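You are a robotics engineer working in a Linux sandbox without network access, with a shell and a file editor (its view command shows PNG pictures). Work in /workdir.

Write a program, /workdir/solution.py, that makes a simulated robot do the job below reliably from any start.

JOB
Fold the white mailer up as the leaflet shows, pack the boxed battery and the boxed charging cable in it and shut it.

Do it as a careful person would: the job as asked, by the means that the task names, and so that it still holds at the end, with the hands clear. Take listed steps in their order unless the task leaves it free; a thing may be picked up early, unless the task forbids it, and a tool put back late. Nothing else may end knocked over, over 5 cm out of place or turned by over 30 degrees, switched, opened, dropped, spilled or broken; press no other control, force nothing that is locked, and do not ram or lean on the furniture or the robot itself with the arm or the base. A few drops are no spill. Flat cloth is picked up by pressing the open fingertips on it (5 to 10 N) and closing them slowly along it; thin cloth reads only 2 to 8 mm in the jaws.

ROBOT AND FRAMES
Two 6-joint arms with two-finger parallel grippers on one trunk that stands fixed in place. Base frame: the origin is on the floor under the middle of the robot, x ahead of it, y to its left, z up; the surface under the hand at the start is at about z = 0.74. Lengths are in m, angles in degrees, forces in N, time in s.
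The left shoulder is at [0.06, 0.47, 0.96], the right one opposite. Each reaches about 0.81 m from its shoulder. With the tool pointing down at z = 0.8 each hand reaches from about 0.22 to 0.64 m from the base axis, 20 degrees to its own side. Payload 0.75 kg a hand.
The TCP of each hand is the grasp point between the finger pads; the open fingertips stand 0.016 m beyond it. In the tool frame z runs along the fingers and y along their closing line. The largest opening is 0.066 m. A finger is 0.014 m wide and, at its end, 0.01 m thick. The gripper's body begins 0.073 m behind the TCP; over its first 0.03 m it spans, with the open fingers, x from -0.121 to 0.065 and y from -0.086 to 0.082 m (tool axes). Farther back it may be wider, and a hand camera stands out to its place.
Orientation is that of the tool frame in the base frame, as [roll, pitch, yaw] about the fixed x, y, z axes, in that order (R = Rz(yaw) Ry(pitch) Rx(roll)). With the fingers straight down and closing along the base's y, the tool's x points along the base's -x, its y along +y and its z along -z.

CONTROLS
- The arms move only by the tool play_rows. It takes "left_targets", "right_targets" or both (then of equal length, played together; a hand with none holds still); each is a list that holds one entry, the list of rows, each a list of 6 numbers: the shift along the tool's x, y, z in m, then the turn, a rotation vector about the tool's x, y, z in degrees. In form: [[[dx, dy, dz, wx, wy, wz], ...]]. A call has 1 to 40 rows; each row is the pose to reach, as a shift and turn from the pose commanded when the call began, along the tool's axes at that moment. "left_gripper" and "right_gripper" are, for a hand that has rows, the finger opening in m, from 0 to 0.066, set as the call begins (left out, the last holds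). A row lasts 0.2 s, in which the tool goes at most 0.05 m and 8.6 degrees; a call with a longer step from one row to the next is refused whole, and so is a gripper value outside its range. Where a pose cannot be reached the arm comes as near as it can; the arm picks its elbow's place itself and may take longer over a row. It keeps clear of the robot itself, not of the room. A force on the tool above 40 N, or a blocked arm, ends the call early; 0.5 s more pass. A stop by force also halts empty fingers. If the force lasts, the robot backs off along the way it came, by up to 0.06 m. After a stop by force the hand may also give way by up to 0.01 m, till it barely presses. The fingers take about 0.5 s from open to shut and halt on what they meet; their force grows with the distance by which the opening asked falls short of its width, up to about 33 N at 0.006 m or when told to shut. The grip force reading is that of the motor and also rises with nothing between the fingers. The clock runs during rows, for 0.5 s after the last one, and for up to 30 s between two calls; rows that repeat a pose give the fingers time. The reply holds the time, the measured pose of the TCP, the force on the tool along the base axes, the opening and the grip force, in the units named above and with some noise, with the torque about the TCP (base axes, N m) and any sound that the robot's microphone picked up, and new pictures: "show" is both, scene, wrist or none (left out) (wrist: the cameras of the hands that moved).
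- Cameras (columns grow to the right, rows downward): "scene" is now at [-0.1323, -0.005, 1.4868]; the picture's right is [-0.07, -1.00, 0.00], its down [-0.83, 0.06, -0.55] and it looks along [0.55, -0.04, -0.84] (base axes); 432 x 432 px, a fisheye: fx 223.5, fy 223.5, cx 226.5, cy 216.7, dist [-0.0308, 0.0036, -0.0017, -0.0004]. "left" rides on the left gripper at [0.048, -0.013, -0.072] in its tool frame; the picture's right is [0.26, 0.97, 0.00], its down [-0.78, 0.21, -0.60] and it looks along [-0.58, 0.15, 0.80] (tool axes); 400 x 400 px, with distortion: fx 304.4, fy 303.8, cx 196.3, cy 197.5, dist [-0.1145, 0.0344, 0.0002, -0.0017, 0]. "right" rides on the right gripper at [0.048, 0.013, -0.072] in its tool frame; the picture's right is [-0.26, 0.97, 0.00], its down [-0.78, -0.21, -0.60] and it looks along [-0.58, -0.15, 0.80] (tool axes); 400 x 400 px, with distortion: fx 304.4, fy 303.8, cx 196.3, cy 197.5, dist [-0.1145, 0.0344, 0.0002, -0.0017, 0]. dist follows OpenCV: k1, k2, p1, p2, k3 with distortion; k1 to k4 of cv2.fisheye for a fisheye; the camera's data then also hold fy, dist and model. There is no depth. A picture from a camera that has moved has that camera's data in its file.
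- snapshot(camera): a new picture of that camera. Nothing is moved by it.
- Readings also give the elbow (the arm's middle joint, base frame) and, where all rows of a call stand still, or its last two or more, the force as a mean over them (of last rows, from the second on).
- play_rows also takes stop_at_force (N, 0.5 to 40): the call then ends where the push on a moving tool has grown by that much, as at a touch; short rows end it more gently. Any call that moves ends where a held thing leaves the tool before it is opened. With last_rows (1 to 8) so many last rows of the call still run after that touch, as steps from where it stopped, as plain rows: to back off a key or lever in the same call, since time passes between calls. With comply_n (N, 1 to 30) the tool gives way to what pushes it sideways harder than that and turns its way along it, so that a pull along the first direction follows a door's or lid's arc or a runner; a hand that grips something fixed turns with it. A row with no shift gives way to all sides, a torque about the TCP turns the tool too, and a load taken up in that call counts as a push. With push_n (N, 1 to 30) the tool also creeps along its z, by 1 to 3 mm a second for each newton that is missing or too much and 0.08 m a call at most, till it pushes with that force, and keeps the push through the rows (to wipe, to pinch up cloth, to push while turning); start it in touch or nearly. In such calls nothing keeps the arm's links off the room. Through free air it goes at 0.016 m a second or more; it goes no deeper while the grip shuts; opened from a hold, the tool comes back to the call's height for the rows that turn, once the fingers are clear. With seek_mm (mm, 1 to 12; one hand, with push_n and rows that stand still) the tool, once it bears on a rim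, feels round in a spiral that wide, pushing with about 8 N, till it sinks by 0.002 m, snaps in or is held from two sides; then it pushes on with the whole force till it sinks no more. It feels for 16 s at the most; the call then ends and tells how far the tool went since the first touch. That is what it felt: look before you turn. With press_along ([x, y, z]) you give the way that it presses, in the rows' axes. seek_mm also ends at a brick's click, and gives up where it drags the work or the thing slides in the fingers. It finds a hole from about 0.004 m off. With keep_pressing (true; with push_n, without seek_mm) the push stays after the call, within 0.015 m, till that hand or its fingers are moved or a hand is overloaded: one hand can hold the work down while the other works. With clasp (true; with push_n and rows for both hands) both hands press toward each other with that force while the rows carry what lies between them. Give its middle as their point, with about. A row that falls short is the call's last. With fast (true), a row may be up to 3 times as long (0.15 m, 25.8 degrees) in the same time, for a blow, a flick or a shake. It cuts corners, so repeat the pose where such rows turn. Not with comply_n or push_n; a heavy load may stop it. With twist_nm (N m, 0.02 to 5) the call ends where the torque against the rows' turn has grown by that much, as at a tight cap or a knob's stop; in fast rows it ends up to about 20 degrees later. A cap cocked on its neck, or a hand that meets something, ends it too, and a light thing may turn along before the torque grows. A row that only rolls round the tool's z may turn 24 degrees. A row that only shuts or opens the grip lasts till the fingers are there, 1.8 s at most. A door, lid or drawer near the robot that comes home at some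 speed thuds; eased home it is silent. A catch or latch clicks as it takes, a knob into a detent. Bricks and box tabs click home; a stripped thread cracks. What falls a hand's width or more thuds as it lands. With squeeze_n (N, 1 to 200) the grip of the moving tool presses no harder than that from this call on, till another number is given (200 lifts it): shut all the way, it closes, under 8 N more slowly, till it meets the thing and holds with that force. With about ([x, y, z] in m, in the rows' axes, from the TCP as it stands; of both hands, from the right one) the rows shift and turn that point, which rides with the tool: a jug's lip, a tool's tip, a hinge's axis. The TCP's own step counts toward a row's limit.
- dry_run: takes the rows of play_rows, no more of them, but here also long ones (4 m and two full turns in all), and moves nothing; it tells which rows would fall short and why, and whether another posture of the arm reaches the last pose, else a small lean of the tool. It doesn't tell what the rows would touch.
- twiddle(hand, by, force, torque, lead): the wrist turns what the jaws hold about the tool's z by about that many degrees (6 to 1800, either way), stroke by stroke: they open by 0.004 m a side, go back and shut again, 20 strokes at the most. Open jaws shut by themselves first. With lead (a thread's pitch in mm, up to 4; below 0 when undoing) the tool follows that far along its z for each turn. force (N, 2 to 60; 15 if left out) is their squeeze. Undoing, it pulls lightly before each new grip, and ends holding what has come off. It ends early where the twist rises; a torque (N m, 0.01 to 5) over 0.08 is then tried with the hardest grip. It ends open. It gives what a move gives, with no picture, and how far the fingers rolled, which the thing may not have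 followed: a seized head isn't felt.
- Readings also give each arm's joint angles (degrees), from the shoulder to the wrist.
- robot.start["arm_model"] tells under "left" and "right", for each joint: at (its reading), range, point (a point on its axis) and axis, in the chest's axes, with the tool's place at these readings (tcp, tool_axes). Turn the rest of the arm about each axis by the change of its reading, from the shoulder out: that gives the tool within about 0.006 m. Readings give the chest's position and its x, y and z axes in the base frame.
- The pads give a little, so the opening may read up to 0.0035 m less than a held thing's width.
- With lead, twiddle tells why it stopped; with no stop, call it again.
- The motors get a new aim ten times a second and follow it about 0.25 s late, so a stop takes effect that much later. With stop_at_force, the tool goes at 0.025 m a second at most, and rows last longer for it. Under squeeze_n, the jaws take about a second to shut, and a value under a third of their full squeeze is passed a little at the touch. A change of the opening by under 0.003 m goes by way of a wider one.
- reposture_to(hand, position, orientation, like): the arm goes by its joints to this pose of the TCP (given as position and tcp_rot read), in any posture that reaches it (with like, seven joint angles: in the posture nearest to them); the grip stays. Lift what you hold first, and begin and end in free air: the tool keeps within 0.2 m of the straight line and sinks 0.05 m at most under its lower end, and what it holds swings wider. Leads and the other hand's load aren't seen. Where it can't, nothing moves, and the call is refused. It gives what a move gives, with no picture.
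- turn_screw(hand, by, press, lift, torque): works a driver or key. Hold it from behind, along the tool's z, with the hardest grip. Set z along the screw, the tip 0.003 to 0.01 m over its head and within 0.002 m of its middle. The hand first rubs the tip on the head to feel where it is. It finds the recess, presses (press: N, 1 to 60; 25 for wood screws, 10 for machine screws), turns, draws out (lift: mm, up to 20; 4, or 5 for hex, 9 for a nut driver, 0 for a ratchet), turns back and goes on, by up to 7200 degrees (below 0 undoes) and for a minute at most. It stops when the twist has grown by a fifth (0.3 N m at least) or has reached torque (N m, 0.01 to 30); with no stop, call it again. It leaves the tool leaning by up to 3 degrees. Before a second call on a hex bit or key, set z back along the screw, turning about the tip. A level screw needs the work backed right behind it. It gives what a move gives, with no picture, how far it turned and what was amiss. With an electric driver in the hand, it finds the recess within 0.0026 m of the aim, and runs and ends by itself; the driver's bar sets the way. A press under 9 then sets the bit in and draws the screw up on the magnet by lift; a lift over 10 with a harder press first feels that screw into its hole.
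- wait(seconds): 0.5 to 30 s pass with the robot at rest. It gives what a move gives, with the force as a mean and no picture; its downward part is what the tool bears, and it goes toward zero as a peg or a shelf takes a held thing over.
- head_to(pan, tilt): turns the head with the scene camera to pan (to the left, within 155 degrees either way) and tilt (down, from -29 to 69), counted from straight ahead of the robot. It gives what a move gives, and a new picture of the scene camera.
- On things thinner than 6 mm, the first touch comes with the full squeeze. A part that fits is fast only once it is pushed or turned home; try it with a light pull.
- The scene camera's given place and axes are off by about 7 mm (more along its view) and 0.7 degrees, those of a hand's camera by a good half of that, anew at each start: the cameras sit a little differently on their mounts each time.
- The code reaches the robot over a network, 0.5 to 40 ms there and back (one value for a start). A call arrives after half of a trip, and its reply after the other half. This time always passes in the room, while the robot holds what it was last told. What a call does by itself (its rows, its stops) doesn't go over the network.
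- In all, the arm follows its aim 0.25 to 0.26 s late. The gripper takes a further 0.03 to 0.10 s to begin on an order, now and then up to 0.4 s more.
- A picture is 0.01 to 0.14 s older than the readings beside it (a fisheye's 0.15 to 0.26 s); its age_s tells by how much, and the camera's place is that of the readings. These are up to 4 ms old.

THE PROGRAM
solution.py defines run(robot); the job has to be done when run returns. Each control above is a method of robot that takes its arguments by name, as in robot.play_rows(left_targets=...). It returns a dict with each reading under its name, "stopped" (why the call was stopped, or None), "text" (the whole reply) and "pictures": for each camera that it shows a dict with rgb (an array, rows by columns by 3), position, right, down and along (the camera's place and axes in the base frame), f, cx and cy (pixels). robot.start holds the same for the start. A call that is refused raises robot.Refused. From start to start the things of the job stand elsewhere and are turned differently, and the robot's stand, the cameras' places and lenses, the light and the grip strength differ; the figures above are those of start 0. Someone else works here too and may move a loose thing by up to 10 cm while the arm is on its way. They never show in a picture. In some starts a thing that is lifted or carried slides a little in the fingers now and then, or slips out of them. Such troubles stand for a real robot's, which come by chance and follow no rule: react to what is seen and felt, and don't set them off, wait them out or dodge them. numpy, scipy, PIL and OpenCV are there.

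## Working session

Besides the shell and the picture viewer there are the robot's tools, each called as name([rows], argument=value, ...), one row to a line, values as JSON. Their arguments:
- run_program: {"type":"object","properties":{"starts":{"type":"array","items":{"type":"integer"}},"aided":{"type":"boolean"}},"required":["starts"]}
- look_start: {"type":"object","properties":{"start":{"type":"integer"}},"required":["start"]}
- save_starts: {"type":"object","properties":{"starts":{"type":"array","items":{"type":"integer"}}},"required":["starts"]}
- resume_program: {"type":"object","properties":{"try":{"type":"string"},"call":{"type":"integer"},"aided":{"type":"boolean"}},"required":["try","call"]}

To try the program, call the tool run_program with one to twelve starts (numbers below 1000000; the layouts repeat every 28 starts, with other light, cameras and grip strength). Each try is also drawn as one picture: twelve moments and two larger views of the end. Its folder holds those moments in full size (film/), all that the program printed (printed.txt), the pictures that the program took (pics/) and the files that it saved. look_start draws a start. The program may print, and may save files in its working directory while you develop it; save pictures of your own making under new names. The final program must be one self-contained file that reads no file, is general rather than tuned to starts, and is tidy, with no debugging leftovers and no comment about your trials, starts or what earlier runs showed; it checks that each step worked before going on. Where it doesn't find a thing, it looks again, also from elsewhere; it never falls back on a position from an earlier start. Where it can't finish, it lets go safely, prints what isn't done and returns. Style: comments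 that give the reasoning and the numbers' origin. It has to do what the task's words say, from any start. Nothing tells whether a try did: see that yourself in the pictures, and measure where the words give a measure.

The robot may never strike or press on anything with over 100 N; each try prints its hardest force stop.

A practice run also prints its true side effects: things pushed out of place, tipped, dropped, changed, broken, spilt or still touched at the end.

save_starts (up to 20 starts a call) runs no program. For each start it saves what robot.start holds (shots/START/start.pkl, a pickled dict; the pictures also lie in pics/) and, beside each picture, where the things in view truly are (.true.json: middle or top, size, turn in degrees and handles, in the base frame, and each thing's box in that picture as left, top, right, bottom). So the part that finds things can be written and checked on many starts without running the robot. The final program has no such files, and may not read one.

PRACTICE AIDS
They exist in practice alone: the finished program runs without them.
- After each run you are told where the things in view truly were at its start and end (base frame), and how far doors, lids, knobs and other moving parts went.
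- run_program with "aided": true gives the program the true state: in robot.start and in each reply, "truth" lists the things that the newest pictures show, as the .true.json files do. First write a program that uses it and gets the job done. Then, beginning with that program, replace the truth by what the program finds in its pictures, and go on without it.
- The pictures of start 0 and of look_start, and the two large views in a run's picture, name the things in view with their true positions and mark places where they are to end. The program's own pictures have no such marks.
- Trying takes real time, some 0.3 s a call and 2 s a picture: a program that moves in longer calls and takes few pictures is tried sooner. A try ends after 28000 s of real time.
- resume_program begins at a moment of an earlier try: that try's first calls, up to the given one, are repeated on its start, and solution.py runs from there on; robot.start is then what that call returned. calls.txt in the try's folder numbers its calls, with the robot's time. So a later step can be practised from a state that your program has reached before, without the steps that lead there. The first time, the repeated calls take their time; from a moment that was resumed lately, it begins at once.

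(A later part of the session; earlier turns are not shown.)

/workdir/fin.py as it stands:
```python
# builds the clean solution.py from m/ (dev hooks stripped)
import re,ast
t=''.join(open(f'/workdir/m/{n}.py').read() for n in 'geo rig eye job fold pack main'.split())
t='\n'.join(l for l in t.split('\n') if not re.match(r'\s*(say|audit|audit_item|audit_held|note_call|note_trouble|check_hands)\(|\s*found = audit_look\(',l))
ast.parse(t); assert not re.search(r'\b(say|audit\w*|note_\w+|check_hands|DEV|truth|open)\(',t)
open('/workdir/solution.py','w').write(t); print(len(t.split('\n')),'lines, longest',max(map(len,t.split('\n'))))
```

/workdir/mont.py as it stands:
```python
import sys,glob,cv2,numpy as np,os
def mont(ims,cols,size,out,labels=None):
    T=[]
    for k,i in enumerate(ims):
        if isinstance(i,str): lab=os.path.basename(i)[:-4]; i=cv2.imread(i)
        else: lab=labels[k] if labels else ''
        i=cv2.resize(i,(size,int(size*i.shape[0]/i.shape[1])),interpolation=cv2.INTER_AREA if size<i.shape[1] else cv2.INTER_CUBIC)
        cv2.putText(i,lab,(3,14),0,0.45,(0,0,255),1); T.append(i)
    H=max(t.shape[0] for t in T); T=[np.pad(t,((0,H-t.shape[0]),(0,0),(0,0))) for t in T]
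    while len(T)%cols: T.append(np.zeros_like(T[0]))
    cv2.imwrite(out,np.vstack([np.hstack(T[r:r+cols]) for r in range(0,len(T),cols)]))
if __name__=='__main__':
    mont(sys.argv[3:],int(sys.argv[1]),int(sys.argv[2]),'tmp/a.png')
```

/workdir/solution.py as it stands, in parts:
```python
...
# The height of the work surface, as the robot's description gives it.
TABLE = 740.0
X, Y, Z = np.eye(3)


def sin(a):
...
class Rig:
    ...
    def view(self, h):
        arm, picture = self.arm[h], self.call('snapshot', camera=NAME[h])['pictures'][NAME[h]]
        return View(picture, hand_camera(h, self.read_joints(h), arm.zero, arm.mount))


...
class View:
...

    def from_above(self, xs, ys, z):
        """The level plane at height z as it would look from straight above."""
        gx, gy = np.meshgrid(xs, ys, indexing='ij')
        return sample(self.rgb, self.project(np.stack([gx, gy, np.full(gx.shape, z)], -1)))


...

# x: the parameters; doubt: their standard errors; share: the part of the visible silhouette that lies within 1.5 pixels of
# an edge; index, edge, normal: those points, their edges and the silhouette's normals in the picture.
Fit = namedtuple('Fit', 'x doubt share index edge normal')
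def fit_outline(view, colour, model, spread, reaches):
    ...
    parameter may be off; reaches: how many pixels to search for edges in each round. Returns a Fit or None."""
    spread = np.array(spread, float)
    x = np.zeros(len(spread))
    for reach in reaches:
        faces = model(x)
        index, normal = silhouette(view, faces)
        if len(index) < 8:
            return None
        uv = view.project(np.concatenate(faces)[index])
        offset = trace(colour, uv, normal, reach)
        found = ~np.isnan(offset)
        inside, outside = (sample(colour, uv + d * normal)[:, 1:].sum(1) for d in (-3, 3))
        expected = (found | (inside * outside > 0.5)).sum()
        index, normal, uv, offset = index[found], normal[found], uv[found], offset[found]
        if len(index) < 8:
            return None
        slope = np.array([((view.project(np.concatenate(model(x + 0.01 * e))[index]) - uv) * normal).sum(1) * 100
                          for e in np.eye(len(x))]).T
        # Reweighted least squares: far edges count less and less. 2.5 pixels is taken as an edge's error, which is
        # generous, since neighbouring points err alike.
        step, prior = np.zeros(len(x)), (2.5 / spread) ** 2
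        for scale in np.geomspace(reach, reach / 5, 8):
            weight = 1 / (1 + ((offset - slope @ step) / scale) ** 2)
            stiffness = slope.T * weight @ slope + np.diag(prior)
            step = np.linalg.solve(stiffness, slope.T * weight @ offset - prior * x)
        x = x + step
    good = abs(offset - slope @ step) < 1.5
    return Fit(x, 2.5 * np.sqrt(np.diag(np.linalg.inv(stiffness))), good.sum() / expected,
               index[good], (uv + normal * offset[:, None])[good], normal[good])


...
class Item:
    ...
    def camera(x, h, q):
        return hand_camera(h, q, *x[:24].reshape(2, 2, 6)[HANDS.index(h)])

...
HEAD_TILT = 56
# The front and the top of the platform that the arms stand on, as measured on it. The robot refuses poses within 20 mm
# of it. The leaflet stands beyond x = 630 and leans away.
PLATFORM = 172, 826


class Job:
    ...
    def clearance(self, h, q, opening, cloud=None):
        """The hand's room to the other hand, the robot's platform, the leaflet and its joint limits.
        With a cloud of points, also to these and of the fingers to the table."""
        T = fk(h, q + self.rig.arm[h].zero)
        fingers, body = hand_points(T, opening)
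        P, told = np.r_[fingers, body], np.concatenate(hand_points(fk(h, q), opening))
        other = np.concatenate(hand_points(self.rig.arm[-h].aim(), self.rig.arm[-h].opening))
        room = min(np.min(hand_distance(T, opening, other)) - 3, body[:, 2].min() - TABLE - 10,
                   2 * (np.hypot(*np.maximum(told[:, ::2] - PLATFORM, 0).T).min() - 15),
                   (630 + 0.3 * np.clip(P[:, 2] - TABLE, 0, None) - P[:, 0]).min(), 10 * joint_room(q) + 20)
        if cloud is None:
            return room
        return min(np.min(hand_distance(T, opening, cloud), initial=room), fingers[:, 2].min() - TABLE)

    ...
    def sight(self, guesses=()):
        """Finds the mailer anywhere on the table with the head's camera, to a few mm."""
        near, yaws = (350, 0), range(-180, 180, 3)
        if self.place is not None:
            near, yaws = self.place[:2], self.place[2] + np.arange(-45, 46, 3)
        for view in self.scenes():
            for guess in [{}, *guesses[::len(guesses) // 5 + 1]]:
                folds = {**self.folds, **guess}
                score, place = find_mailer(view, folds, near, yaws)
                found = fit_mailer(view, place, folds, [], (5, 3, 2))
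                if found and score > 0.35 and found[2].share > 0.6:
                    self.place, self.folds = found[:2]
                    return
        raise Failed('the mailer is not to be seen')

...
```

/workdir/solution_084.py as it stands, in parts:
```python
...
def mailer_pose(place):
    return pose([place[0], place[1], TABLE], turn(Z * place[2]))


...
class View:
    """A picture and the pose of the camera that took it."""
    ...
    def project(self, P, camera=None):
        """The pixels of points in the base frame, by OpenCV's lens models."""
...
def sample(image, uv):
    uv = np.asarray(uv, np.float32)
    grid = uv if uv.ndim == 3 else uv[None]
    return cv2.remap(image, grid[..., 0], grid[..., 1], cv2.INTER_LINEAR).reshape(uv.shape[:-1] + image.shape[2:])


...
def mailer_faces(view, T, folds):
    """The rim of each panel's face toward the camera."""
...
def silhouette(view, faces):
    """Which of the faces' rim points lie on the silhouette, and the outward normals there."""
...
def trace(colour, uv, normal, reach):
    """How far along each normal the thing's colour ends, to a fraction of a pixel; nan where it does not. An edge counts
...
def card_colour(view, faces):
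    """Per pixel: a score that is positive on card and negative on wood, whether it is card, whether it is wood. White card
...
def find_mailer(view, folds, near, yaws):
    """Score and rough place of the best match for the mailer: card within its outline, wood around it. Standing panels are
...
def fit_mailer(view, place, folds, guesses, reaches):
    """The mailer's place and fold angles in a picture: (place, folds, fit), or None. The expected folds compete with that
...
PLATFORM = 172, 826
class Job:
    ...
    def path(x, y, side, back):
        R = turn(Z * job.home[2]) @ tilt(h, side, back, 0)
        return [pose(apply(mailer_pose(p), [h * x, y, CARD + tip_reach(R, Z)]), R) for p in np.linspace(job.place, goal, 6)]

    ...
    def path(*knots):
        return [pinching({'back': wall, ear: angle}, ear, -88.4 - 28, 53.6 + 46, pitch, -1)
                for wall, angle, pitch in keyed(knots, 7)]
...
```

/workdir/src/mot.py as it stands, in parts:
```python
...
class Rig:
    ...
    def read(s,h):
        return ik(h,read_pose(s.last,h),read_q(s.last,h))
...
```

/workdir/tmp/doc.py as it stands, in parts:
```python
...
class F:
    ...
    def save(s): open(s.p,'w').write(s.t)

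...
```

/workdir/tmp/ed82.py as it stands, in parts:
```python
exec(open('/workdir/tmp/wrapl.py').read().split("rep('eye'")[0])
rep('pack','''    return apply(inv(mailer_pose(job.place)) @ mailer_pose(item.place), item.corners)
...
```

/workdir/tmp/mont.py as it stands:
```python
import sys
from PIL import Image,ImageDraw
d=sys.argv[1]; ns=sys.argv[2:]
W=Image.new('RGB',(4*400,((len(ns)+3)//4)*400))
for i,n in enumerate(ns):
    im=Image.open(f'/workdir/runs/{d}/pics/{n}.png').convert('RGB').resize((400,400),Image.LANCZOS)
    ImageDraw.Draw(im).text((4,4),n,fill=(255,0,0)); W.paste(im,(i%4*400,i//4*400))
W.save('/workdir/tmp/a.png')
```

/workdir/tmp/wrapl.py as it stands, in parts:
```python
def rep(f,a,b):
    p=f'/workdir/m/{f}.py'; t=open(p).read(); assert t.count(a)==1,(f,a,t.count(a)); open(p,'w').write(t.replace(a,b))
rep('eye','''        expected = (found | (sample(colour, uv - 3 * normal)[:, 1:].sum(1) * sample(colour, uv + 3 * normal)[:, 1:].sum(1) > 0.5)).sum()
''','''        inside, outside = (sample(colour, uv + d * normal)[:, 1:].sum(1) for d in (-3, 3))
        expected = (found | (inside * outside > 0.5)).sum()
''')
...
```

```bash
cd /workdir; python3 tmp/mont.py 084_start3835 055_scene 061_scene 063_scene 066_scene 075_scene 084_scene 086_scene 089_scene 098_scene 104_scene 106_scene 115_scene
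```

```text
(no output)
```

View /workdir/tmp/a.png

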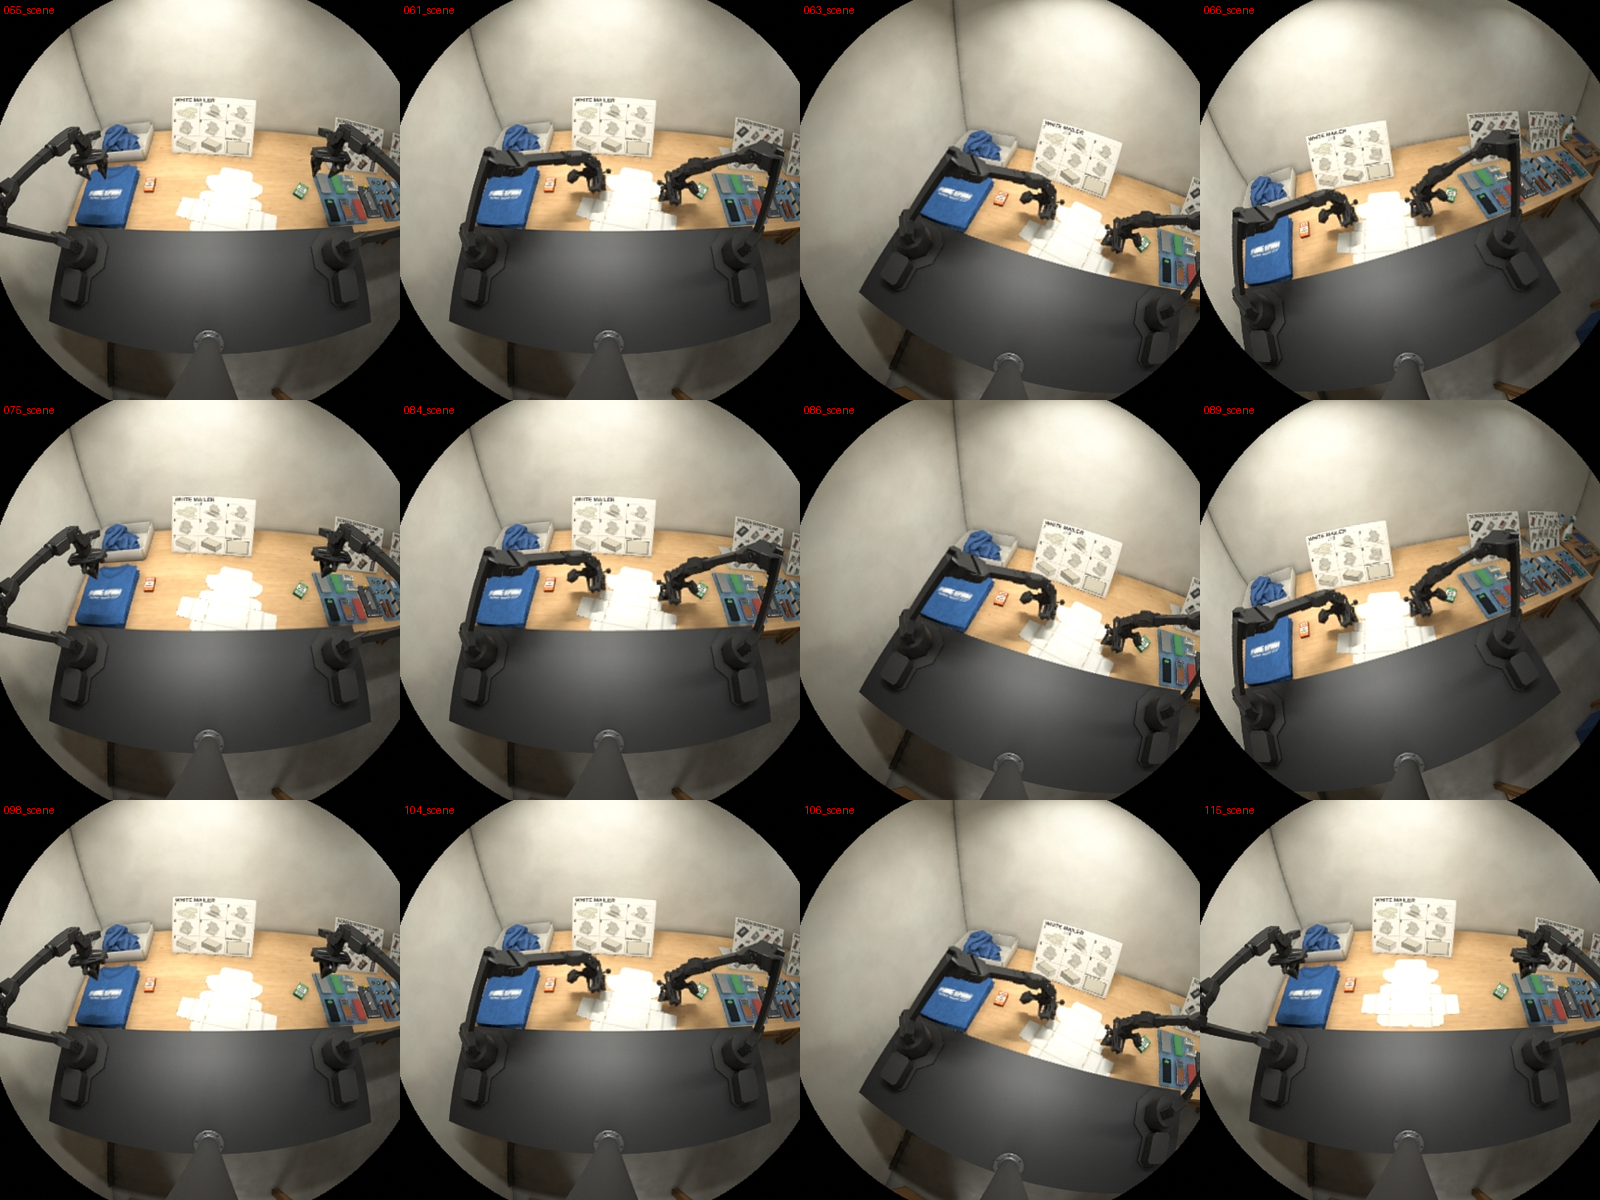

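```bash
cd /workdir; export OMP_NUM_THREADS=1; cat > tmp/sg.py <<'E'
import sys,glob,json,os,numpy as np
from PIL import Image
import importlib.util
sp=importlib.util.spec_from_file_location('S',os.environ.get('SOL','/workdir/solution_084.py')); S=importlib.util.module_from_spec(sp); sp.loader.exec_module(S)
np.set_printoptions(precision=1,suppress=True)
def load(p):
    j=json.load(open(p[:-4]+'.json')); j['rgb']=np.array(Image.open(p).convert('RGB')); return j
d=sys.argv[1]
ps=[p for p in sorted(glob.glob(d+'/pics/*_scene.png')) if 3<int(os.path.basename(p)[:3])<int(sys.argv[2]) ]
near,yaws=(350,0),range(-180,180,3); out=[]
for p in ps:
    v=S.View(load(p)); folds=dict.fromkeys(S.PANELS,0)
    sc,pl=S.find_mailer(v,folds,near,yaws); f=S.fit_mailer(v,pl,folds,[],(5,3,2))
    if len(out)==0: near,yaws=pl[:2],pl[2]+np.arange(-45,46,3)
    out.append(f"{os.path.basename(p)[:3]}:{sc:.2f}/{f[2].share if f else 0:.2f}"+(f"{f[0]}" if len(sys.argv)>3 else ''))
print(os.path.basename(d),' '.join(out))
E
python3 tmp/sg.py runs/084_start3835 120 v; nproc; ls -d runs/083_* runs/084_* | xargs -P 6 -I{} python3 tmp/sg.py {} 62
```

```text
084_start3835 004:0.68/0.70[ 300.4  -71.9 -103.9] 027:0.67/0.70[ 299.2  -71.3 -103.8] 028:0.67/0.70[ 299.2  -71.3 -103.8] 031:0.67/0.70[ 299.2  -71.3 -103.8] 032:0.67/0.70[ 299.2  -71.4 -103.8] 033:0.67/0.70[ 299.2  -71.3 -103.8] 034:0.67/0.70[ 299.2  -71.4 -103.8] 055:0.67/0.70[ 299.2  -71.4 -103.8] 061:0.50/0.59[ 298.9  -71.5 -103.7] 062:0.50/0.60[ 298.7  -67.9 -103.8] 063:0.50/0.60[ 298.8  -67.9 -103.8] 064:0.50/0.59[ 298.7  -72.  -103.8] 065:0.51/0.61[ 300.1  -75.6 -103.9] 066:0.50/0.60[ 299.9  -75.2 -103.9] 067:0.50/0.59[ 298.6  -70.4 -103.7] 075:0.67/0.70[ 299.1  -71.4 -103.8] 076:0.67/0.70[ 299.1  -71.3 -103.8] 077:0.67/0.70[ 299.1  -71.3 -103.8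] 078:0.67/0.70[ 299.1  -71.3 -103.8] 084:0.50/0.57[ 299.   -71.5 -103.7] 085:0.51/0.59[ 298.9  -67.6 -103.7] 086:0.51/0.59[ 298.6  -68.1 -103.8] 087:0.50/0.59[ 298.2  -72.5 -103.8] 088:0.51/0.58[ 300.   -75.4 -103.9] 089:0.51/0.59[ 299.9  -74.8 -103.9] 090:0.49/0.57[ 298.6  -70.6 -103.6] 098:0.67/0.70[ 299.2  -71.4 -103.8] 099:0.67/0.70[ 299.2  -71.4 -103.8] 100:0.67/0.70[ 299.2  -71.4 -103.8] 101:0.67/0.70[ 299.2  -71.4 -103.8] 104:0.49/0.59[ 299.   -71.5 -103.7] 105:0.50/0.59[ 298.7  -67.7 -103.8] 106:0.50/0.61[ 298.4  -68.1 -103.8] 107:0.50/0.59[ 297.9  -72.4 -103.9] 115:0.87/0.99[359.6  -1.6 -90.4] 116:0.87/0.99[359.6  -1.6 -90.4] 117:0.87/0.99[359.5  -1.6 -90.4] 118:0.87/0.99[359.5  -1.6 -90.4] 119:0.87/0.99[359.5  -1.6 -90.4]
1
083_start22 004:0.72/0.72 030:0.72/0.72 031:0.72/0.72 034:0.72/0.72 035:0.72/0.72 036:0.72/0.72 037:0.72/0.72 058:0.72/0.72
083_start20 004:0.67/0.69 029:0.67/0.69 030:0.67/0.69 033:0.67/0.69 034:0.67/0.69 035:0.67/0.69 056:0.67/0.69 057:0.67/0.69
083_start25 004:0.79/0.79 027:0.79/0.79 028:0.79/0.79 031:0.79/0.79 032:0.79/0.79 033:0.79/0.79 054:0.79/0.79 055:0.79/0.79 061:0.71/0.75
083_start24 004:0.84/0.91 027:0.84/0.90 028:0.84/0.90 031:0.84/0.91 032:0.84/0.90 033:0.84/0.91 054:0.84/0.90 055:0.84/0.90 061:0.76/0.87
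083_start23 004:0.76/0.79 028:0.76/0.79 029:0.76/0.79 032:0.76/0.79 033:0.76/0.79 040:0.65/0.75 049:0.87/0.97 050:0.87/0.98 051:0.87/0.99 055:0.78/0.92
083_start21 004:0.79/0.94 026:0.80/0.93 027:0.80/0.93 030:0.80/0.93 031:0.80/0.94 038:0.72/0.90 047:0.77/0.93 048:0.77/0.93 049:0.77/0.93 053:0.70/0.88
083_start27 004:0.66/0.70 028:0.66/0.71 029:0.66/0.71 032:0.66/0.71 033:0.66/0.71 034:0.66/0.70 035:0.66/0.70 049:0.66/0.71
083_start57 004:0.67/0.71 028:0.67/0.71 029:0.67/0.71 032:0.67/0.71 033:0.67/0.71 034:0.67/0.71 035:0.67/0.71 058:0.67/0.71
083_start26 004:0.77/0.85 027:0.77/0.86 028:0.77/0.86 031:0.77/0.86 032:0.77/0.86 039:0.69/0.85 048:0.89/0.99 049:0.89/0.99 050:0.88/0.99 054:0.81/0.94
083_start612346 004:0.76/0.67 027:0.76/0.66 028:0.76/0.67 031:0.76/0.68 032:0.76/0.67 033:0.76/0.68 034:0.76/0.66 055:0.76/0.68 061:0.68/0.59
083_start3001 004:0.71/0.72 031:0.71/0.72 032:0.71/0.72 035:0.71/0.72 036:0.71/0.72 043:0.63/0.64 052:0.84/0.99 053:0.84/0.99 054:0.84/0.99 055:0.84/0.99 056:0.84/0.99
083_start70010 004:0.80/0.98 033:0.80/0.98 034:0.80/0.97 037:0.80/0.98 038:0.80/0.98 045:0.69/0.94 054:0.78/0.97 055:0.78/0.98 056:0.78/0.98 060:0.70/0.91
084_start132576 004:0.82/0.91 028:0.82/0.91 029:0.82/0.91 032:0.82/0.91 033:0.82/0.92 034:0.82/0.91 055:0.82/0.91 056:0.83/0.92
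084_start10329 004:0.78/0.81 027:0.77/0.80 028:0.77/0.80 031:0.77/0.80 032:0.77/0.80 033:0.77/0.80 054:0.77/0.80 055:0.77/0.80 061:0.68/0.76
084_start233054 004:0.87/0.99 028:0.87/0.99 029:0.87/0.99 032:0.87/0.99 033:0.87/0.99 040:0.75/0.93 049:0.86/0.99 050:0.86/0.99 051:0.86/0.99 055:0.78/0.95
084_start243217 004:0.77/0.82 027:0.77/0.82 028:0.77/0.82 031:0.77/0.82 032:0.77/0.82 039:0.64/0.78 048:0.85/0.93 049:0.85/0.93 050:0.85/0.93 054:0.73/0.83
084_start255205 004:0.79/0.80 030:0.80/0.78 031:0.80/0.79 034:0.80/0.79 035:0.80/0.79 042:0.72/0.70 051:0.84/0.93 052:0.84/0.92 053:0.84/0.93 054:0.84/0.91 055:0.84/0.92
084_start293416 004:0.68/0.69 027:0.68/0.69 028:0.68/0.69 031:0.68/0.69 032:0.68/0.69 039:0.57/0.66 048:0.85/0.87 049:0.85/0.87 050:0.85/0.87 051:0.85/0.87 052:0.85/0.86
084_start306046 004:0.74/0.86 028:0.74/0.85 029:0.74/0.85 032:0.74/0.85 033:0.74/0.85 034:0.74/0.85 035:0.74/0.85 056:0.74/0.85
084_start304918 004:0.76/0.81 027:0.76/0.82 028:0.76/0.82 031:0.75/0.82 032:0.76/0.82 039:0.69/0.82 048:0.86/0.99 049:0.86/0.99 050:0.86/0.99 054:0.80/0.93
084_start3835 004:0.68/0.70 027:0.67/0.70 028:0.67/0.70 031:0.67/0.70 032:0.67/0.70 033:0.67/0.70 034:0.67/0.70 055:0.67/0.70 061:0.50/0.59
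084_start384900 004:0.70/0.76 028:0.70/0.75 029:0.70/0.76 032:0.70/0.76 033:0.70/0.75 040:0.62/0.70 049:0.86/0.99 050:0.86/0.99 051:0.86/0.99 052:0.86/0.99 053:0.86/0.99
084_start395965 004:0.84/0.98 028:0.84/0.97 029:0.84/0.98 032:0.84/0.97 033:0.84/0.98 040:0.76/0.92 049:0.86/0.99 050:0.86/0.99 051:0.86/0.99 055:0.78/0.93
084_start816818 004:0.83/0.98 027:0.83/0.97 028:0.83/0.96 031:0.83/0.96 032:0.83/0.97 033:0.83/0.97 034:0.83/0.96 054:0.83/0.96 060:0.76/0.90
```

```bash
cd /workdir; export OMP_NUM_THREADS=1; cat > tmp/sg2.py <<'E'
import sys,glob,json,os,numpy as np,cv2
from PIL import Image
import importlib.util
sp=importlib.util.spec_from_file_location('S',os.environ.get('SOL','/workdir/solution_084.py')); S=importlib.util.module_from_spec(sp); sp.loader.exec_module(S)
def load(p):
    j=json.load(open(p[:-4]+'.json')); j['rgb']=np.array(Image.open(p).convert('RGB')); return j
tiles=[]
for a in sys.argv[1:]:
    d,n=a.split(':'); v=S.View(load(f'runs/{d}/pics/{n}_scene.png')); folds=dict.fromkeys(S.PANELS,0)
    sc,pl=S.find_mailer(v,folds,(350,0),range(-180,180,3)); pl,_,f=S.fit_mailer(v,pl,folds,[],(5,3,2))
    faces=S.mailer_faces(v,S.mailer_pose(pl),folds); col=S.card_colour(v,faces)
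    idx,nrm=S.silhouette(v,faces); uv=v.project(np.concatenate(faces)[idx]); off=S.trace(col,uv,nrm,2)
    i,o=(S.sample(col,uv+k*nrm)[:,1:].sum(1) for k in (-3,3))
    x0,y0,K=165,160,4
    im=cv2.resize(np.uint8(v.rgb[y0:y0+120,x0:x0+150]),None,fx=K,fy=K,interpolation=cv2.INTER_CUBIC)
    for p,of,e in zip(uv,off,i*o):
        c=(0,200,0) if abs(of)<1.5 else (255,0,0) if e>0.5 or of==of else (0,0,255)
        cv2.circle(im,tuple(np.int32((p-[x0,y0]+.5)*K).tolist()),2,c,-1)
    for p in v.project(np.array([(S.PLATFORM[0],y,S.PLATFORM[1]) for y in range(-300,300,15)])):
        cv2.circle(im,tuple(np.int32((p-[x0,y0]+.5)*K).tolist()),1,(255,0,255),-1)
    cv2.putText(im,f'{a} {f.share:.2f}',(4,16),0,.5,(0,0,255)); tiles.append(im)
Image.fromarray(np.vstack([np.hstack(tiles[i:i+2]) for i in range(0,len(tiles),2)])).save('tmp/a.png')
E
python3 tmp/sg2.py 084_start3835:055 084_start3835:061 083_start612346:055 083_start612346:061
```

```text
(no output)
```

View /workdir/tmp/a.png

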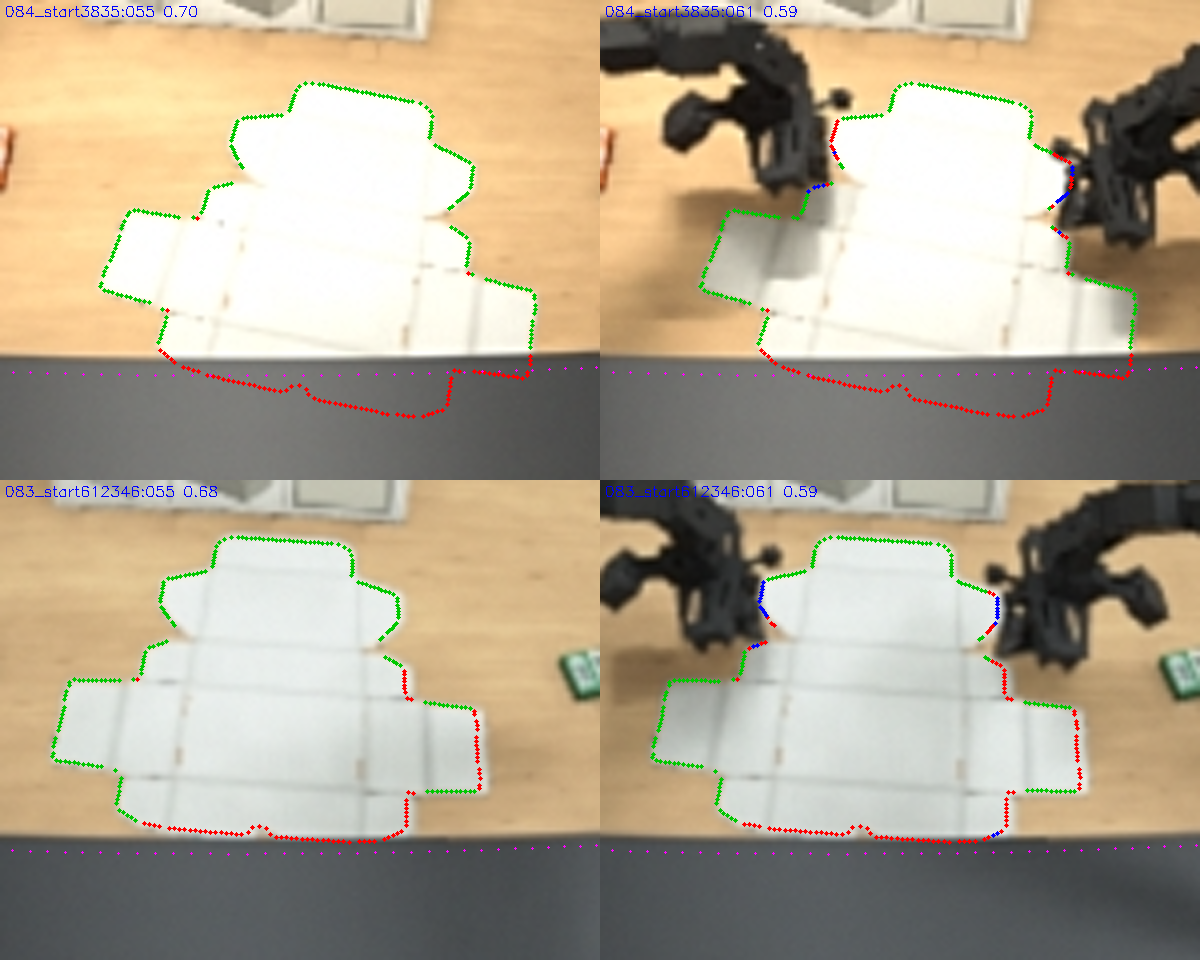

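```bash
cd /workdir; export OMP_NUM_THREADS=1; python3 - <<'E'
exec(open('/workdir/tmp/wrapl.py').read().split("rep('eye'")[0])
rep('job',"""# The front and the top of the platform that the arms stand on, as measured on it. The robot refuses poses within 20 mm
# of it. The leaflet stands beyond x = 630 and leans away.
PLATFORM = 172, 826
""","")
rep('geo',"TABLE = 740.0\n","""TABLE = 740.0
# The front (x) and the top (z) of the platform that the arms stand on, as measured on it.
PLATFORM = 172, 826
""")
rep('job','''        """The hand's room to the other hand, the robot's platform, the leaflet and its joint limits.
        With a cloud of points, also to these and of the fingers to the table."""
''','''        """The hand's room to the other hand, the platform (the robot refuses poses within 20 mm of it), the leaflet (it
        stands beyond x = 630 and leans away) and its joint limits. With a cloud of points, also to these and of the fingers
        to the table."""
''')
rep('eye','''    def from_above(self, xs, ys, z):
''','''    def past_platform(self, P):
        """Which points the platform leaves in sight; 20 mm are added to it for the error of the head's camera."""
        (x, _, z), (front, top) = self.camera[:3, 3], PLATFORM
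        return (not self.fisheye) | ((P[:, 0] - x) * (z - top) > (front + 20 - x) * (z - P[:, 2]))

    def from_above(self, xs, ys, z):
''')
rep('eye','''        uv = view.project(np.concatenate(faces)[index])
        offset = trace(colour, uv, normal, reach)
''','''        P = np.concatenate(faces)[index]
        uv = view.project(P)
        offset = trace(colour, uv, normal, reach)
''')
rep('eye',"expected = (found | (inside * outside > 0.5)).sum()","expected = (found | (inside * outside > 0.5) & view.past_platform(P)).sum()")
E
python3 fin.py; cat > tmp/sg3.py <<'E'
import sys,glob,json,os,numpy as np
from PIL import Image
import importlib.util
def mod(p):
    sp=importlib.util.spec_from_file_location('S',p); S=importlib.util.module_from_spec(sp); sp.loader.exec_module(S); return S
A,B=mod('/workdir/solution_084.py'),mod('/workdir/solution.py')
def load(p):
    j=json.load(open(p[:-4]+'.json')); j['rgb']=np.array(Image.open(p).convert('RGB')); return j
for d in sorted(sum((glob.glob(f'runs/{r}_*') for r in sys.argv[1:]),[])):
    allp=sorted(glob.glob(d+'/pics/*.png')); ps=[p for p in allp if 'scene' in p and 3<int(os.path.basename(p)[:3])<70]
    folds=dict.fromkeys(B.PANELS,0); near,yaws=(350,0),range(-180,180,3); rows=[]; seen=[]
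    for p in ps:
        pic=load(p); small=pic['rgb'][::4,::4].astype(float)
        if any(abs(small-s).mean()<2.5 for s in seen): continue
        seen.append(small); v=B.View(pic)
        sc,pl=B.find_mailer(v,folds,near,yaws)
        if not rows:
            near,yaws=pl[:2],pl[2]+np.arange(-45,46,3)
            wrong=[]
            for o in (180,90,-90,25):
                s2,p2=B.find_mailer(v,folds,near,pl[2]+o+np.arange(-6,7,3)); f=B.fit_mailer(v,p2,folds,[],(5,3,2)); wrong.append((f[2].share if f else 0,s2))
        fa,fb=A.fit_mailer(A.View(pic),pl,folds,[],(5,3,2)),B.fit_mailer(v,pl,folds,[],(5,3,2))
        rows.append((fb[2].share if fb else 0,fa[2].share if fa else 0,sc))
    print(os.path.basename(d),'worst new/old/score %.2f %.2f %.2f'%tuple(np.min(rows,0)),' wrong share %.2f score %.2f'%tuple(np.max(wrong,0)),flush=True)
E
timeout 560 python3 tmp/sg3.py 081 082 083 084
```

```text
1936 lines, longest 129
081_start115 worst new/old/score 0.95 0.78 0.70  wrong share 0.61 score 0.42
081_start119 worst new/old/score 0.90 0.82 0.71  wrong share 0.68 score 0.42
081_start121 worst new/old/score 0.87 0.76 0.66  wrong share 0.61 score 0.42
081_start125 worst new/old/score 0.61 0.58 0.70  wrong share 0.54 score 0.43
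081_start141 worst new/old/score 0.99 0.71 0.66  wrong share 0.26 score 0.36
081_start143 worst new/old/score 0.98 0.80 0.67  wrong share 0.61 score 0.42
081_start145 worst new/old/score 0.94 0.68 0.63  wrong share 0.70 score 0.38
081_start147 worst new/old/score 0.85 0.81 0.70  wrong share 0.68 score 0.44
081_start150 worst new/old/score 0.90 0.90 0.75  wrong share 0.61 score 0.44
081_start153 worst new/old/score 0.73 0.70 0.67  wrong share 0.72 score 0.46
081_start156 worst new/old/score 0.93 0.75 0.74  wrong share 0.67 score 0.41
081_start159 worst new/old/score 0.96 0.80 0.71  wrong share 0.66 score 0.41
082_start168 worst new/old/score 0.88 0.81 0.69  wrong share 0.67 score 0.40
082_start170 worst new/old/score 0.90 0.90 0.77  wrong share 0.71 score 0.45
082_start172 worst new/old/score 0.98 0.70 0.58  wrong share 0.70 score 0.36
082_start174 worst new/old/score 0.94 0.82 0.70  wrong share 0.70 score 0.41
082_start176 worst new/old/score 0.61 0.61 0.66  wrong share 0.71 score 0.46
082_start179 worst new/old/score 0.84 0.84 0.73  wrong share 0.69 score 0.45
082_start180 worst new/old/score 0.74 0.57 0.52  wrong share 0.64 score 0.37
082_start185 worst new/old/score 0.91 0.91 0.77  wrong share 0.73 score 0.47
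083_start20 worst new/old/score 0.94 0.64 0.58  wrong share 0.67 score 0.35
083_start21 worst new/old/score 0.88 0.88 0.70  wrong share 0.68 score 0.43
083_start22 worst new/old/score 0.95 0.69 0.63  wrong share 0.71 score 0.39
083_start23 worst new/old/score 0.92 0.75 0.65  wrong share 0.61 score 0.42
083_start24 worst new/old/score 0.90 0.87 0.76  wrong share 0.70 score 0.44
083_start25 worst new/old/score 0.88 0.75 0.71  wrong share 0.62 score 0.40
083_start26 worst new/old/score 0.94 0.85 0.69  wrong share 0.64 score 0.40
083_start27 worst new/old/score 0.99 0.70 0.66  wrong share 0.70 score 0.36
083_start3001 worst new/old/score 0.87 0.64 0.63  wrong share 0.68 score 0.39
083_start57 worst new/old/score 0.94 0.64 0.59  wrong share 0.70 score 0.36
083_start612346 worst new/old/score 0.67 0.59 0.68  wrong share 0.53 score 0.44
083_start70010 worst new/old/score 0.91 0.91 0.69  wrong share 0.64 score 0.45
084_start10329 worst new/old/score 0.90 0.76 0.68  wrong share 0.61 score 0.41
084_start132576 worst new/old/score 0.90 0.86 0.70  wrong share 0.70 score 0.42
084_start233054 worst new/old/score 0.93 0.93 0.75  wrong share 0.64 score 0.45
084_start243217 worst new/old/score 0.83 0.78 0.64  wrong share 0.59 score 0.41
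084_start255205 worst new/old/score 0.72 0.70 0.72  wrong share 0.71 score 0.45
084_start293416 worst new/old/score 0.87 0.66 0.57  wrong share 0.69 score 0.35
084_start304918 worst new/old/score 0.93 0.81 0.69  wrong share 0.65 score 0.39
084_start306046 worst new/old/score 0.97 0.82 0.67  wrong share 0.70 score 0.40
084_start3835 worst new/old/score 0.85 0.59 0.50  wrong share 0.67 score 0.37
084_start384900 worst new/old/score 0.93 0.70 0.62  wrong share 0.70 score 0.39
084_start395965 worst new/old/score 0.92 0.92 0.76  wrong share 0.73 score 0.46
084_start816818 worst new/old/score 0.90 0.90 0.76  wrong share 0.70 score 0.44
```

```bash
cd /workdir; export OMP_NUM_THREADS=1; python3 - <<'E'
exec(open('/workdir/tmp/wrapl.py').read().split("rep('eye'")[0])
rep('eye',"""    good = abs(offset - slope @ step) < 1.5
""","""    # The head's camera is not calibrated along its view, which changes the outline's size by up to 2 pixels.
    good = abs(offset - slope @ step) < (2.5 if view.fisheye else 1.5)
""")
rep('eye',"""# x: the parameters; doubt: their standard errors; share: the part of the visible silhouette that lies within 1.5 pixels of
# an edge; index, edge, normal: those points, their edges and the silhouette's normals in the picture.""","""# x: the parameters; doubt: their standard errors; share: the part of the visible silhouette that lies on an edge; index,
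# edge, normal: those points, their edges and the silhouette's normals in the picture.""")
rep('job',"(5, 3, 2))","(5, 4, 4))")
E
python3 fin.py; cat > tmp/sg4.py <<'E'
import sys,glob,json,os,re,numpy as np
from PIL import Image
import importlib.util
np.set_printoptions(precision=1,suppress=True)
def mod(p):
    sp=importlib.util.spec_from_file_location('S',p); S=importlib.util.module_from_spec(sp); sp.loader.exec_module(S); return S
A,B=mod('/workdir/solution_084.py'),mod('/workdir/solution.py')
def load(p):
    j=json.load(open(p[:-4]+'.json')); j['rgb']=np.array(Image.open(p).convert('RGB')); return j
E0,E1=[],[]
for d in sorted(sum((glob.glob(f'runs/{r}_*') for r in sys.argv[1:]),[])):
    txt=open(d+'/out.txt').read() if os.path.exists(d+'/out.txt') else ''
    ev=re.findall(r'T (\d+) (set up|dragged).* off \[(.*?)\]',txt)
    ps=[p for p in sorted(glob.glob(d+'/pics/*_scene.png')) if 3<int(os.path.basename(p)[:3])<75]
    folds=dict.fromkeys(B.PANELS,0); near,yaws=(350,0),range(-180,180,3); rows=[]; seen=[]
    for p in ps:
        pic=load(p); small=pic['rgb'][::4,::4].astype(float)
        if any(abs(small-s).mean()<2.5 for s in seen[-1:]) and p!=ps[-1]: continue
        seen.append(small); v=B.View(pic)
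        sc,pl=B.find_mailer(v,folds,near,yaws); near,yaws=pl[:2],pl[2]+np.arange(-45,46,3)
        fa,fb=A.fit_mailer(A.View(pic),pl,folds,[],(5,3,2)),B.fit_mailer(v,pl,folds,[],(5,4,4))
        rows.append((fb[2].share,fb[0]-fa[0],fb[0]))
    print(os.path.basename(d),'worst share %.2f'%min(r[0] for r in rows),'new-old',*[r[1] for r in rows][:5],'| old err',[e[2] for e in ev[1:2]],flush=True)
E
timeout 560 python3 tmp/sg4.py 081 082 083 084
```

```text
1937 lines, longest 129
081_start115 worst share 0.95 new-old [-0. -0.  0.] [ 0. -0.  0.] [-0.   0.1  0. ] | old err [' 0.2 -0.1 -0.2']
081_start119 worst share 0.88 new-old [-0.1  0.   0. ] [-0.  0.  0.] [-0.  0. -0.] [ 0. -0.  0.] [0. 0. 0.] | old err [' 1.1  0.7 -0.5']
081_start121 worst share 0.86 new-old [-0. -0. -0.] [-0. -0. -0.] [ 0.   0.1 -0. ] [ 0.   0.1 -0. ] [-0. -0. -0.] | old err []
081_start125 worst share 0.75 new-old [-0.3  1.7 -0.2] [-0.2  2.3 -0.2] [-0.1  2.5 -0.2] [-0.   1.8 -0.2] [-0.2  2.  -0.2] | old err []
081_start141 worst share 0.99 new-old [0.3 0.  0. ] [ 0.2 -0.  -0. ] [ 0.2 -0.  -0. ] | old err ['-0.7  1.5 -0.3']
081_start143 worst share 0.98 new-old [-0.   0.1 -0. ] [-0.  0.  0.] [ 0. -0. -0.] [ 0.  -0.1 -0. ] | old err [' 0.  -0.  -0.1']
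081_start145 worst share 0.94 new-old [ 0. -0. -0.] [ 0.1  0.  -0. ] [ 0.1  0.  -0. ] [ 0. -0. -0.] [ 0. -0. -0.] | old err ['-1.   0.3  0.8']
081_start147 worst share 0.85 new-old [ 0.1 -0.3  0. ] [-0.  -0.4  0. ] [ 0.1 -0.4  0. ] | old err [' 2.3 -1.2 -0.5']
081_start150 worst share 0.90 new-old [ 0.3  0.1 -0. ] [ 0.3 -0.1 -0. ] [ 0.2 -0.4  0. ] [ 0.1 -0.4  0.1] [ 0.2 -0.4  0.1] | old err [' 0.3 -1.8 -0.1']
081_start153 worst share 0.73 new-old [0. 0. 0.] [ 0. -0.  0.] [ 0.1 -0.   0. ] [-0. -0. -0.] [ 0.  0. -0.] | old err []
081_start156 worst share 0.93 new-old [0.1 0.1 0. ] [0.1 0.1 0. ] | old err [' 0.3 -0.1  0.2']
081_start159 worst share 0.96 new-old [-0. -0. -0.] [-0.  0. -0.] [-0.  0.  0.] | old err ['-0.5 -0.2  0.1']
082_start168 worst share 0.89 new-old [ 0. -0.  0.] [-0.  0. -0.] [-0.  0. -0.] [-0. -0.  0.] [-0. -0.  0.] | old err []
082_start170 worst share 0.90 new-old [ 0.3 -0.1  0. ] [ 0.2 -0.   0. ] [0.2 0.  0. ] [ 0.3 -0.  -0. ] [ 0.3 -0.  -0. ] | old err []
082_start172 worst share 0.98 new-old [-0.1 -0.  -0. ] [-0.  -0.1 -0. ] [0. 0. 0.] [ 0.   0.1 -0. ] [ 0. -0. -0.] | old err []
082_start174 worst share 0.95 new-old [-0.2  0.5 -0.1] [-0.2  0.6 -0.1] [ 0.  -0.1 -0. ] [ 0. -0. -0.] | old err [' 0.7 -0.5 -0.2']
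082_start176 worst share 0.62 new-old [0.2 0.  0. ] [ 0.2  0.2 -0. ] [ 0.2 -0.5  0.1] [ 0.2 -0.6  0.1] | old err [' 0.5 -0.9  0.7']
082_start179 worst share 0.93 new-old [ 0.2 -0.5  0.1] [ 0.3 -0.2  0.1] [ 0.  -1.4  0.2] [0.5 0.1 0. ] [0.5 0.1 0. ] | old err []
082_start180 worst share 0.94 new-old [ 0.2  0.3 -0.1] [ 0.4  1.9 -0.1] [-0.   0.8 -0. ] [ 0.5  2.2 -0.2] [-0.9  0.3  0.1] | old err []
082_start185 worst share 0.91 new-old [ 0.2 -0.1  0. ] [0.2 0.  0. ] [ 0.1 -0.1  0. ] [ 0.1 -0.1  0. ] [ 0.2 -0.  -0. ] | old err ['-0.2  0.1  0.1']
083_start20 worst share 0.94 new-old [ 0.  -0.4  0.1] [ 0.2 -0.8  0.1] [ 0.1 -0.3  0.1] [ 0.1 -0.3  0.1] | old err []
083_start21 worst share 0.87 new-old [-0.1 -0.2  0. ] [-0.2 -0.2  0. ] [-0.2 -0.  -0. ] [-0.2 -0.2 -0. ] [-0.1 -0.2  0. ] | old err []
083_start22 worst share 0.96 new-old [-0.   0.2 -0. ] [-0.   0.3 -0. ] [ 0.1  0.3 -0.1] [ 0.  -0.1  0. ] [ 0.  -0.1  0. ] | old err []
083_start23 worst share 0.92 new-old [-0.1  0.1  0. ] [-0.1  0.2 -0. ] [-0.  0. -0.] [-0.   0.1 -0. ] [-0. -0.  0.] | old err []
083_start24 worst share 0.90 new-old [-0.  0. -0.] [-0.  0.  0.] [0. 0. 0.] [-0.  0.  0.] [-0.   0.1 -0. ] | old err []
083_start25 worst share 0.89 new-old [-0. -0.  0.] [-0.  0.  0.] [ 0.  0. -0.] [ 0.   0.1 -0. ] [-0.  0. -0.] | old err []
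083_start26 worst share 0.93 new-old [ 0.1 -0.2  0. ] [ 0.2 -0.2  0. ] [ 0.2 -0.  -0. ] [0.2 0.  0. ] [0.2 0.  0. ] | old err []
083_start27 worst share 0.99 new-old [-0. -0.  0.] [-0.  0.  0.] | old err []
083_start3001 worst share 0.86 new-old [ 0.1  0.  -0. ] [ 0.1  0.  -0. ] [ 0.  0. -0.] [ 0.  0. -0.] | old err []
083_start57 worst share 0.92 new-old [ 0.2 -0.1 -0. ] [ 0.2 -0.1 -0. ] [ 0.2 -0.   0. ] [-0.1 -0.   0. ] [-0.1  0.  -0. ] | old err []
083_start612346 worst share 0.81 new-old [ 0.1 -2.5  0.1] [-0.1 -2.4  0. ] [-0.1 -1.3  0.2] [-0.3 -1.3  0.1] [ 0.4  0.4 -0. ] | old err []
083_start70010 worst share 0.96 new-old [-0.8 -0.2  0.1] [-0.4  0.2 -0. ] [-0.6 -0.9  0.1] [-0.8 -1.   0.2] [-0.2 -0.1  0. ] | old err []
084_start10329 worst share 0.87 new-old [-0.   0.1 -0. ] [-0.   0.1 -0. ] [-0.1 -0.   0. ] [ 0.  0. -0.] [-0.  0. -0.] | old err []
084_start132576 worst share 0.90 new-old [ 0. -0.  0.] [ 0. -0. -0.] [-0.  -0.1  0. ] [-0. -0. -0.] [-0. -0. -0.] | old err []
084_start233054 worst share 0.93 new-old [-0.1  0.   0. ] [-0. -0.  0.] [-0.  0.  0.] [-0. -0.  0.] [-0.  0.  0.] | old err []
084_start243217 worst share 0.83 new-old [0.  0.1 0. ] [-0.   0.1  0. ] [-0.1  0.   0. ] [-0.1 -0.   0. ] [-0.1  0.   0. ] | old err []
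084_start255205 worst share 0.72 new-old [ 0.2  0.1 -0. ] [ 0.2  0.  -0. ] [ 0.2  0.  -0. ] [ 0.2  0.1 -0. ] | old err []
084_start293416 worst share 0.86 new-old [-0.  -0.1 -0. ] [ 0.1 -0.2  0. ] [ 0.   0.1 -0. ] [ 0.   0.1 -0. ] | old err []
084_start304918 worst share 0.92 new-old [-0.1 -0.2  0. ] [-0.  -0.1  0. ] [-0.  -0.2  0. ] [-0.1 -0.2  0. ] [-0.  -0.1 -0. ] | old err []
084_start306046 worst share 0.96 new-old [0.2 0.  0. ] [ 0.1 -0.1  0. ] [-0.1  0.  -0. ] [-0.1 -0.  -0. ] | old err []
084_start3835 worst share 0.85 new-old [-0.  -0.1  0. ] [-0. -0.  0.] [ 0.  -0.1  0. ] [-0.  -0.3  0.1] [ 0.  -0.1  0. ] | old err []
084_start384900 worst share 0.93 new-old [-0. -0. -0.] [ 0.  0. -0.] [-0.  0. -0.] [-0.  0. -0.] | old err []
084_start395965 worst share 0.94 new-old [ 0.5 -0.1  0. ] [ 0.4  0.5 -0. ] [ 0.3 -0.3  0. ] [ 0.3 -0.1  0. ] [ 0.4 -0.2 -0. ] | old err []
084_start816818 worst share 0.90 new-old [ 0.2 -0.2 -0. ] [ 0.1 -0.8  0.1] [ 0.3 -0.4  0.1] [ 0.2 -0.5  0.1] | old err []
```

```bash
cd /workdir; export OMP_NUM_THREADS=1; sed -i 's/(5,3,2)/(5,4,4)/; s/nrm,2)/nrm,4)/; s/abs(of)<1.5/abs(of)<2.5/' tmp/sg2.py; sed -i 's/(5,3,2)/(5,4,4)/' tmp/sg.py; for d in 082_start176 081_start153 084_start255205 081_start125; do SOL=/workdir/solution.py python3 tmp/sg.py runs/$d 80; done
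```

```text
082_start176 004:0.75/0.72 028:0.75/0.72 029:0.75/0.72 030:0.75/0.72 033:0.75/0.72 034:0.75/0.72 035:0.75/0.72 036:0.75/0.72 057:0.75/0.72 063:0.66/0.62 072:0.76/0.88 073:0.76/0.88 074:0.76/0.88 075:0.76/0.88 079:0.68/0.78
081_start153 004:0.81/0.86 027:0.81/0.85 028:0.81/0.84 029:0.82/0.85 032:0.82/0.85 033:0.82/0.84 040:0.73/0.76 049:0.85/0.82 050:0.85/0.82 051:0.85/0.82 052:0.85/0.81 053:0.85/0.81 054:0.85/0.82 059:0.79/0.75 067:0.67/0.73 075:0.52/0.89
084_start255205 004:0.79/0.81 030:0.80/0.81 031:0.80/0.82 034:0.80/0.81 035:0.80/0.81 042:0.72/0.72 051:0.84/0.93 052:0.84/0.92 053:0.84/0.93 054:0.84/0.91 055:0.84/0.92
081_start125 004:0.77/0.87 027:0.77/0.84 051:0.77/0.82 052:0.77/0.82 053:0.77/0.83 054:0.77/0.82 055:0.77/0.82 061:0.70/0.75 062:0.70/0.77 063:0.70/0.74 064:0.70/0.75 072:0.82/0.92 073:0.82/0.92 074:0.82/0.92 075:0.82/0.91 076:0.82/0.92 077:0.82/0.92
```

```bash
cd /workdir; export OMP_NUM_THREADS=1; SOL=/workdir/solution.py python3 tmp/sg2.py 082_start176:057 082_start176:063 081_start153:059 084_start255205:042
```

```text
(no output)
```

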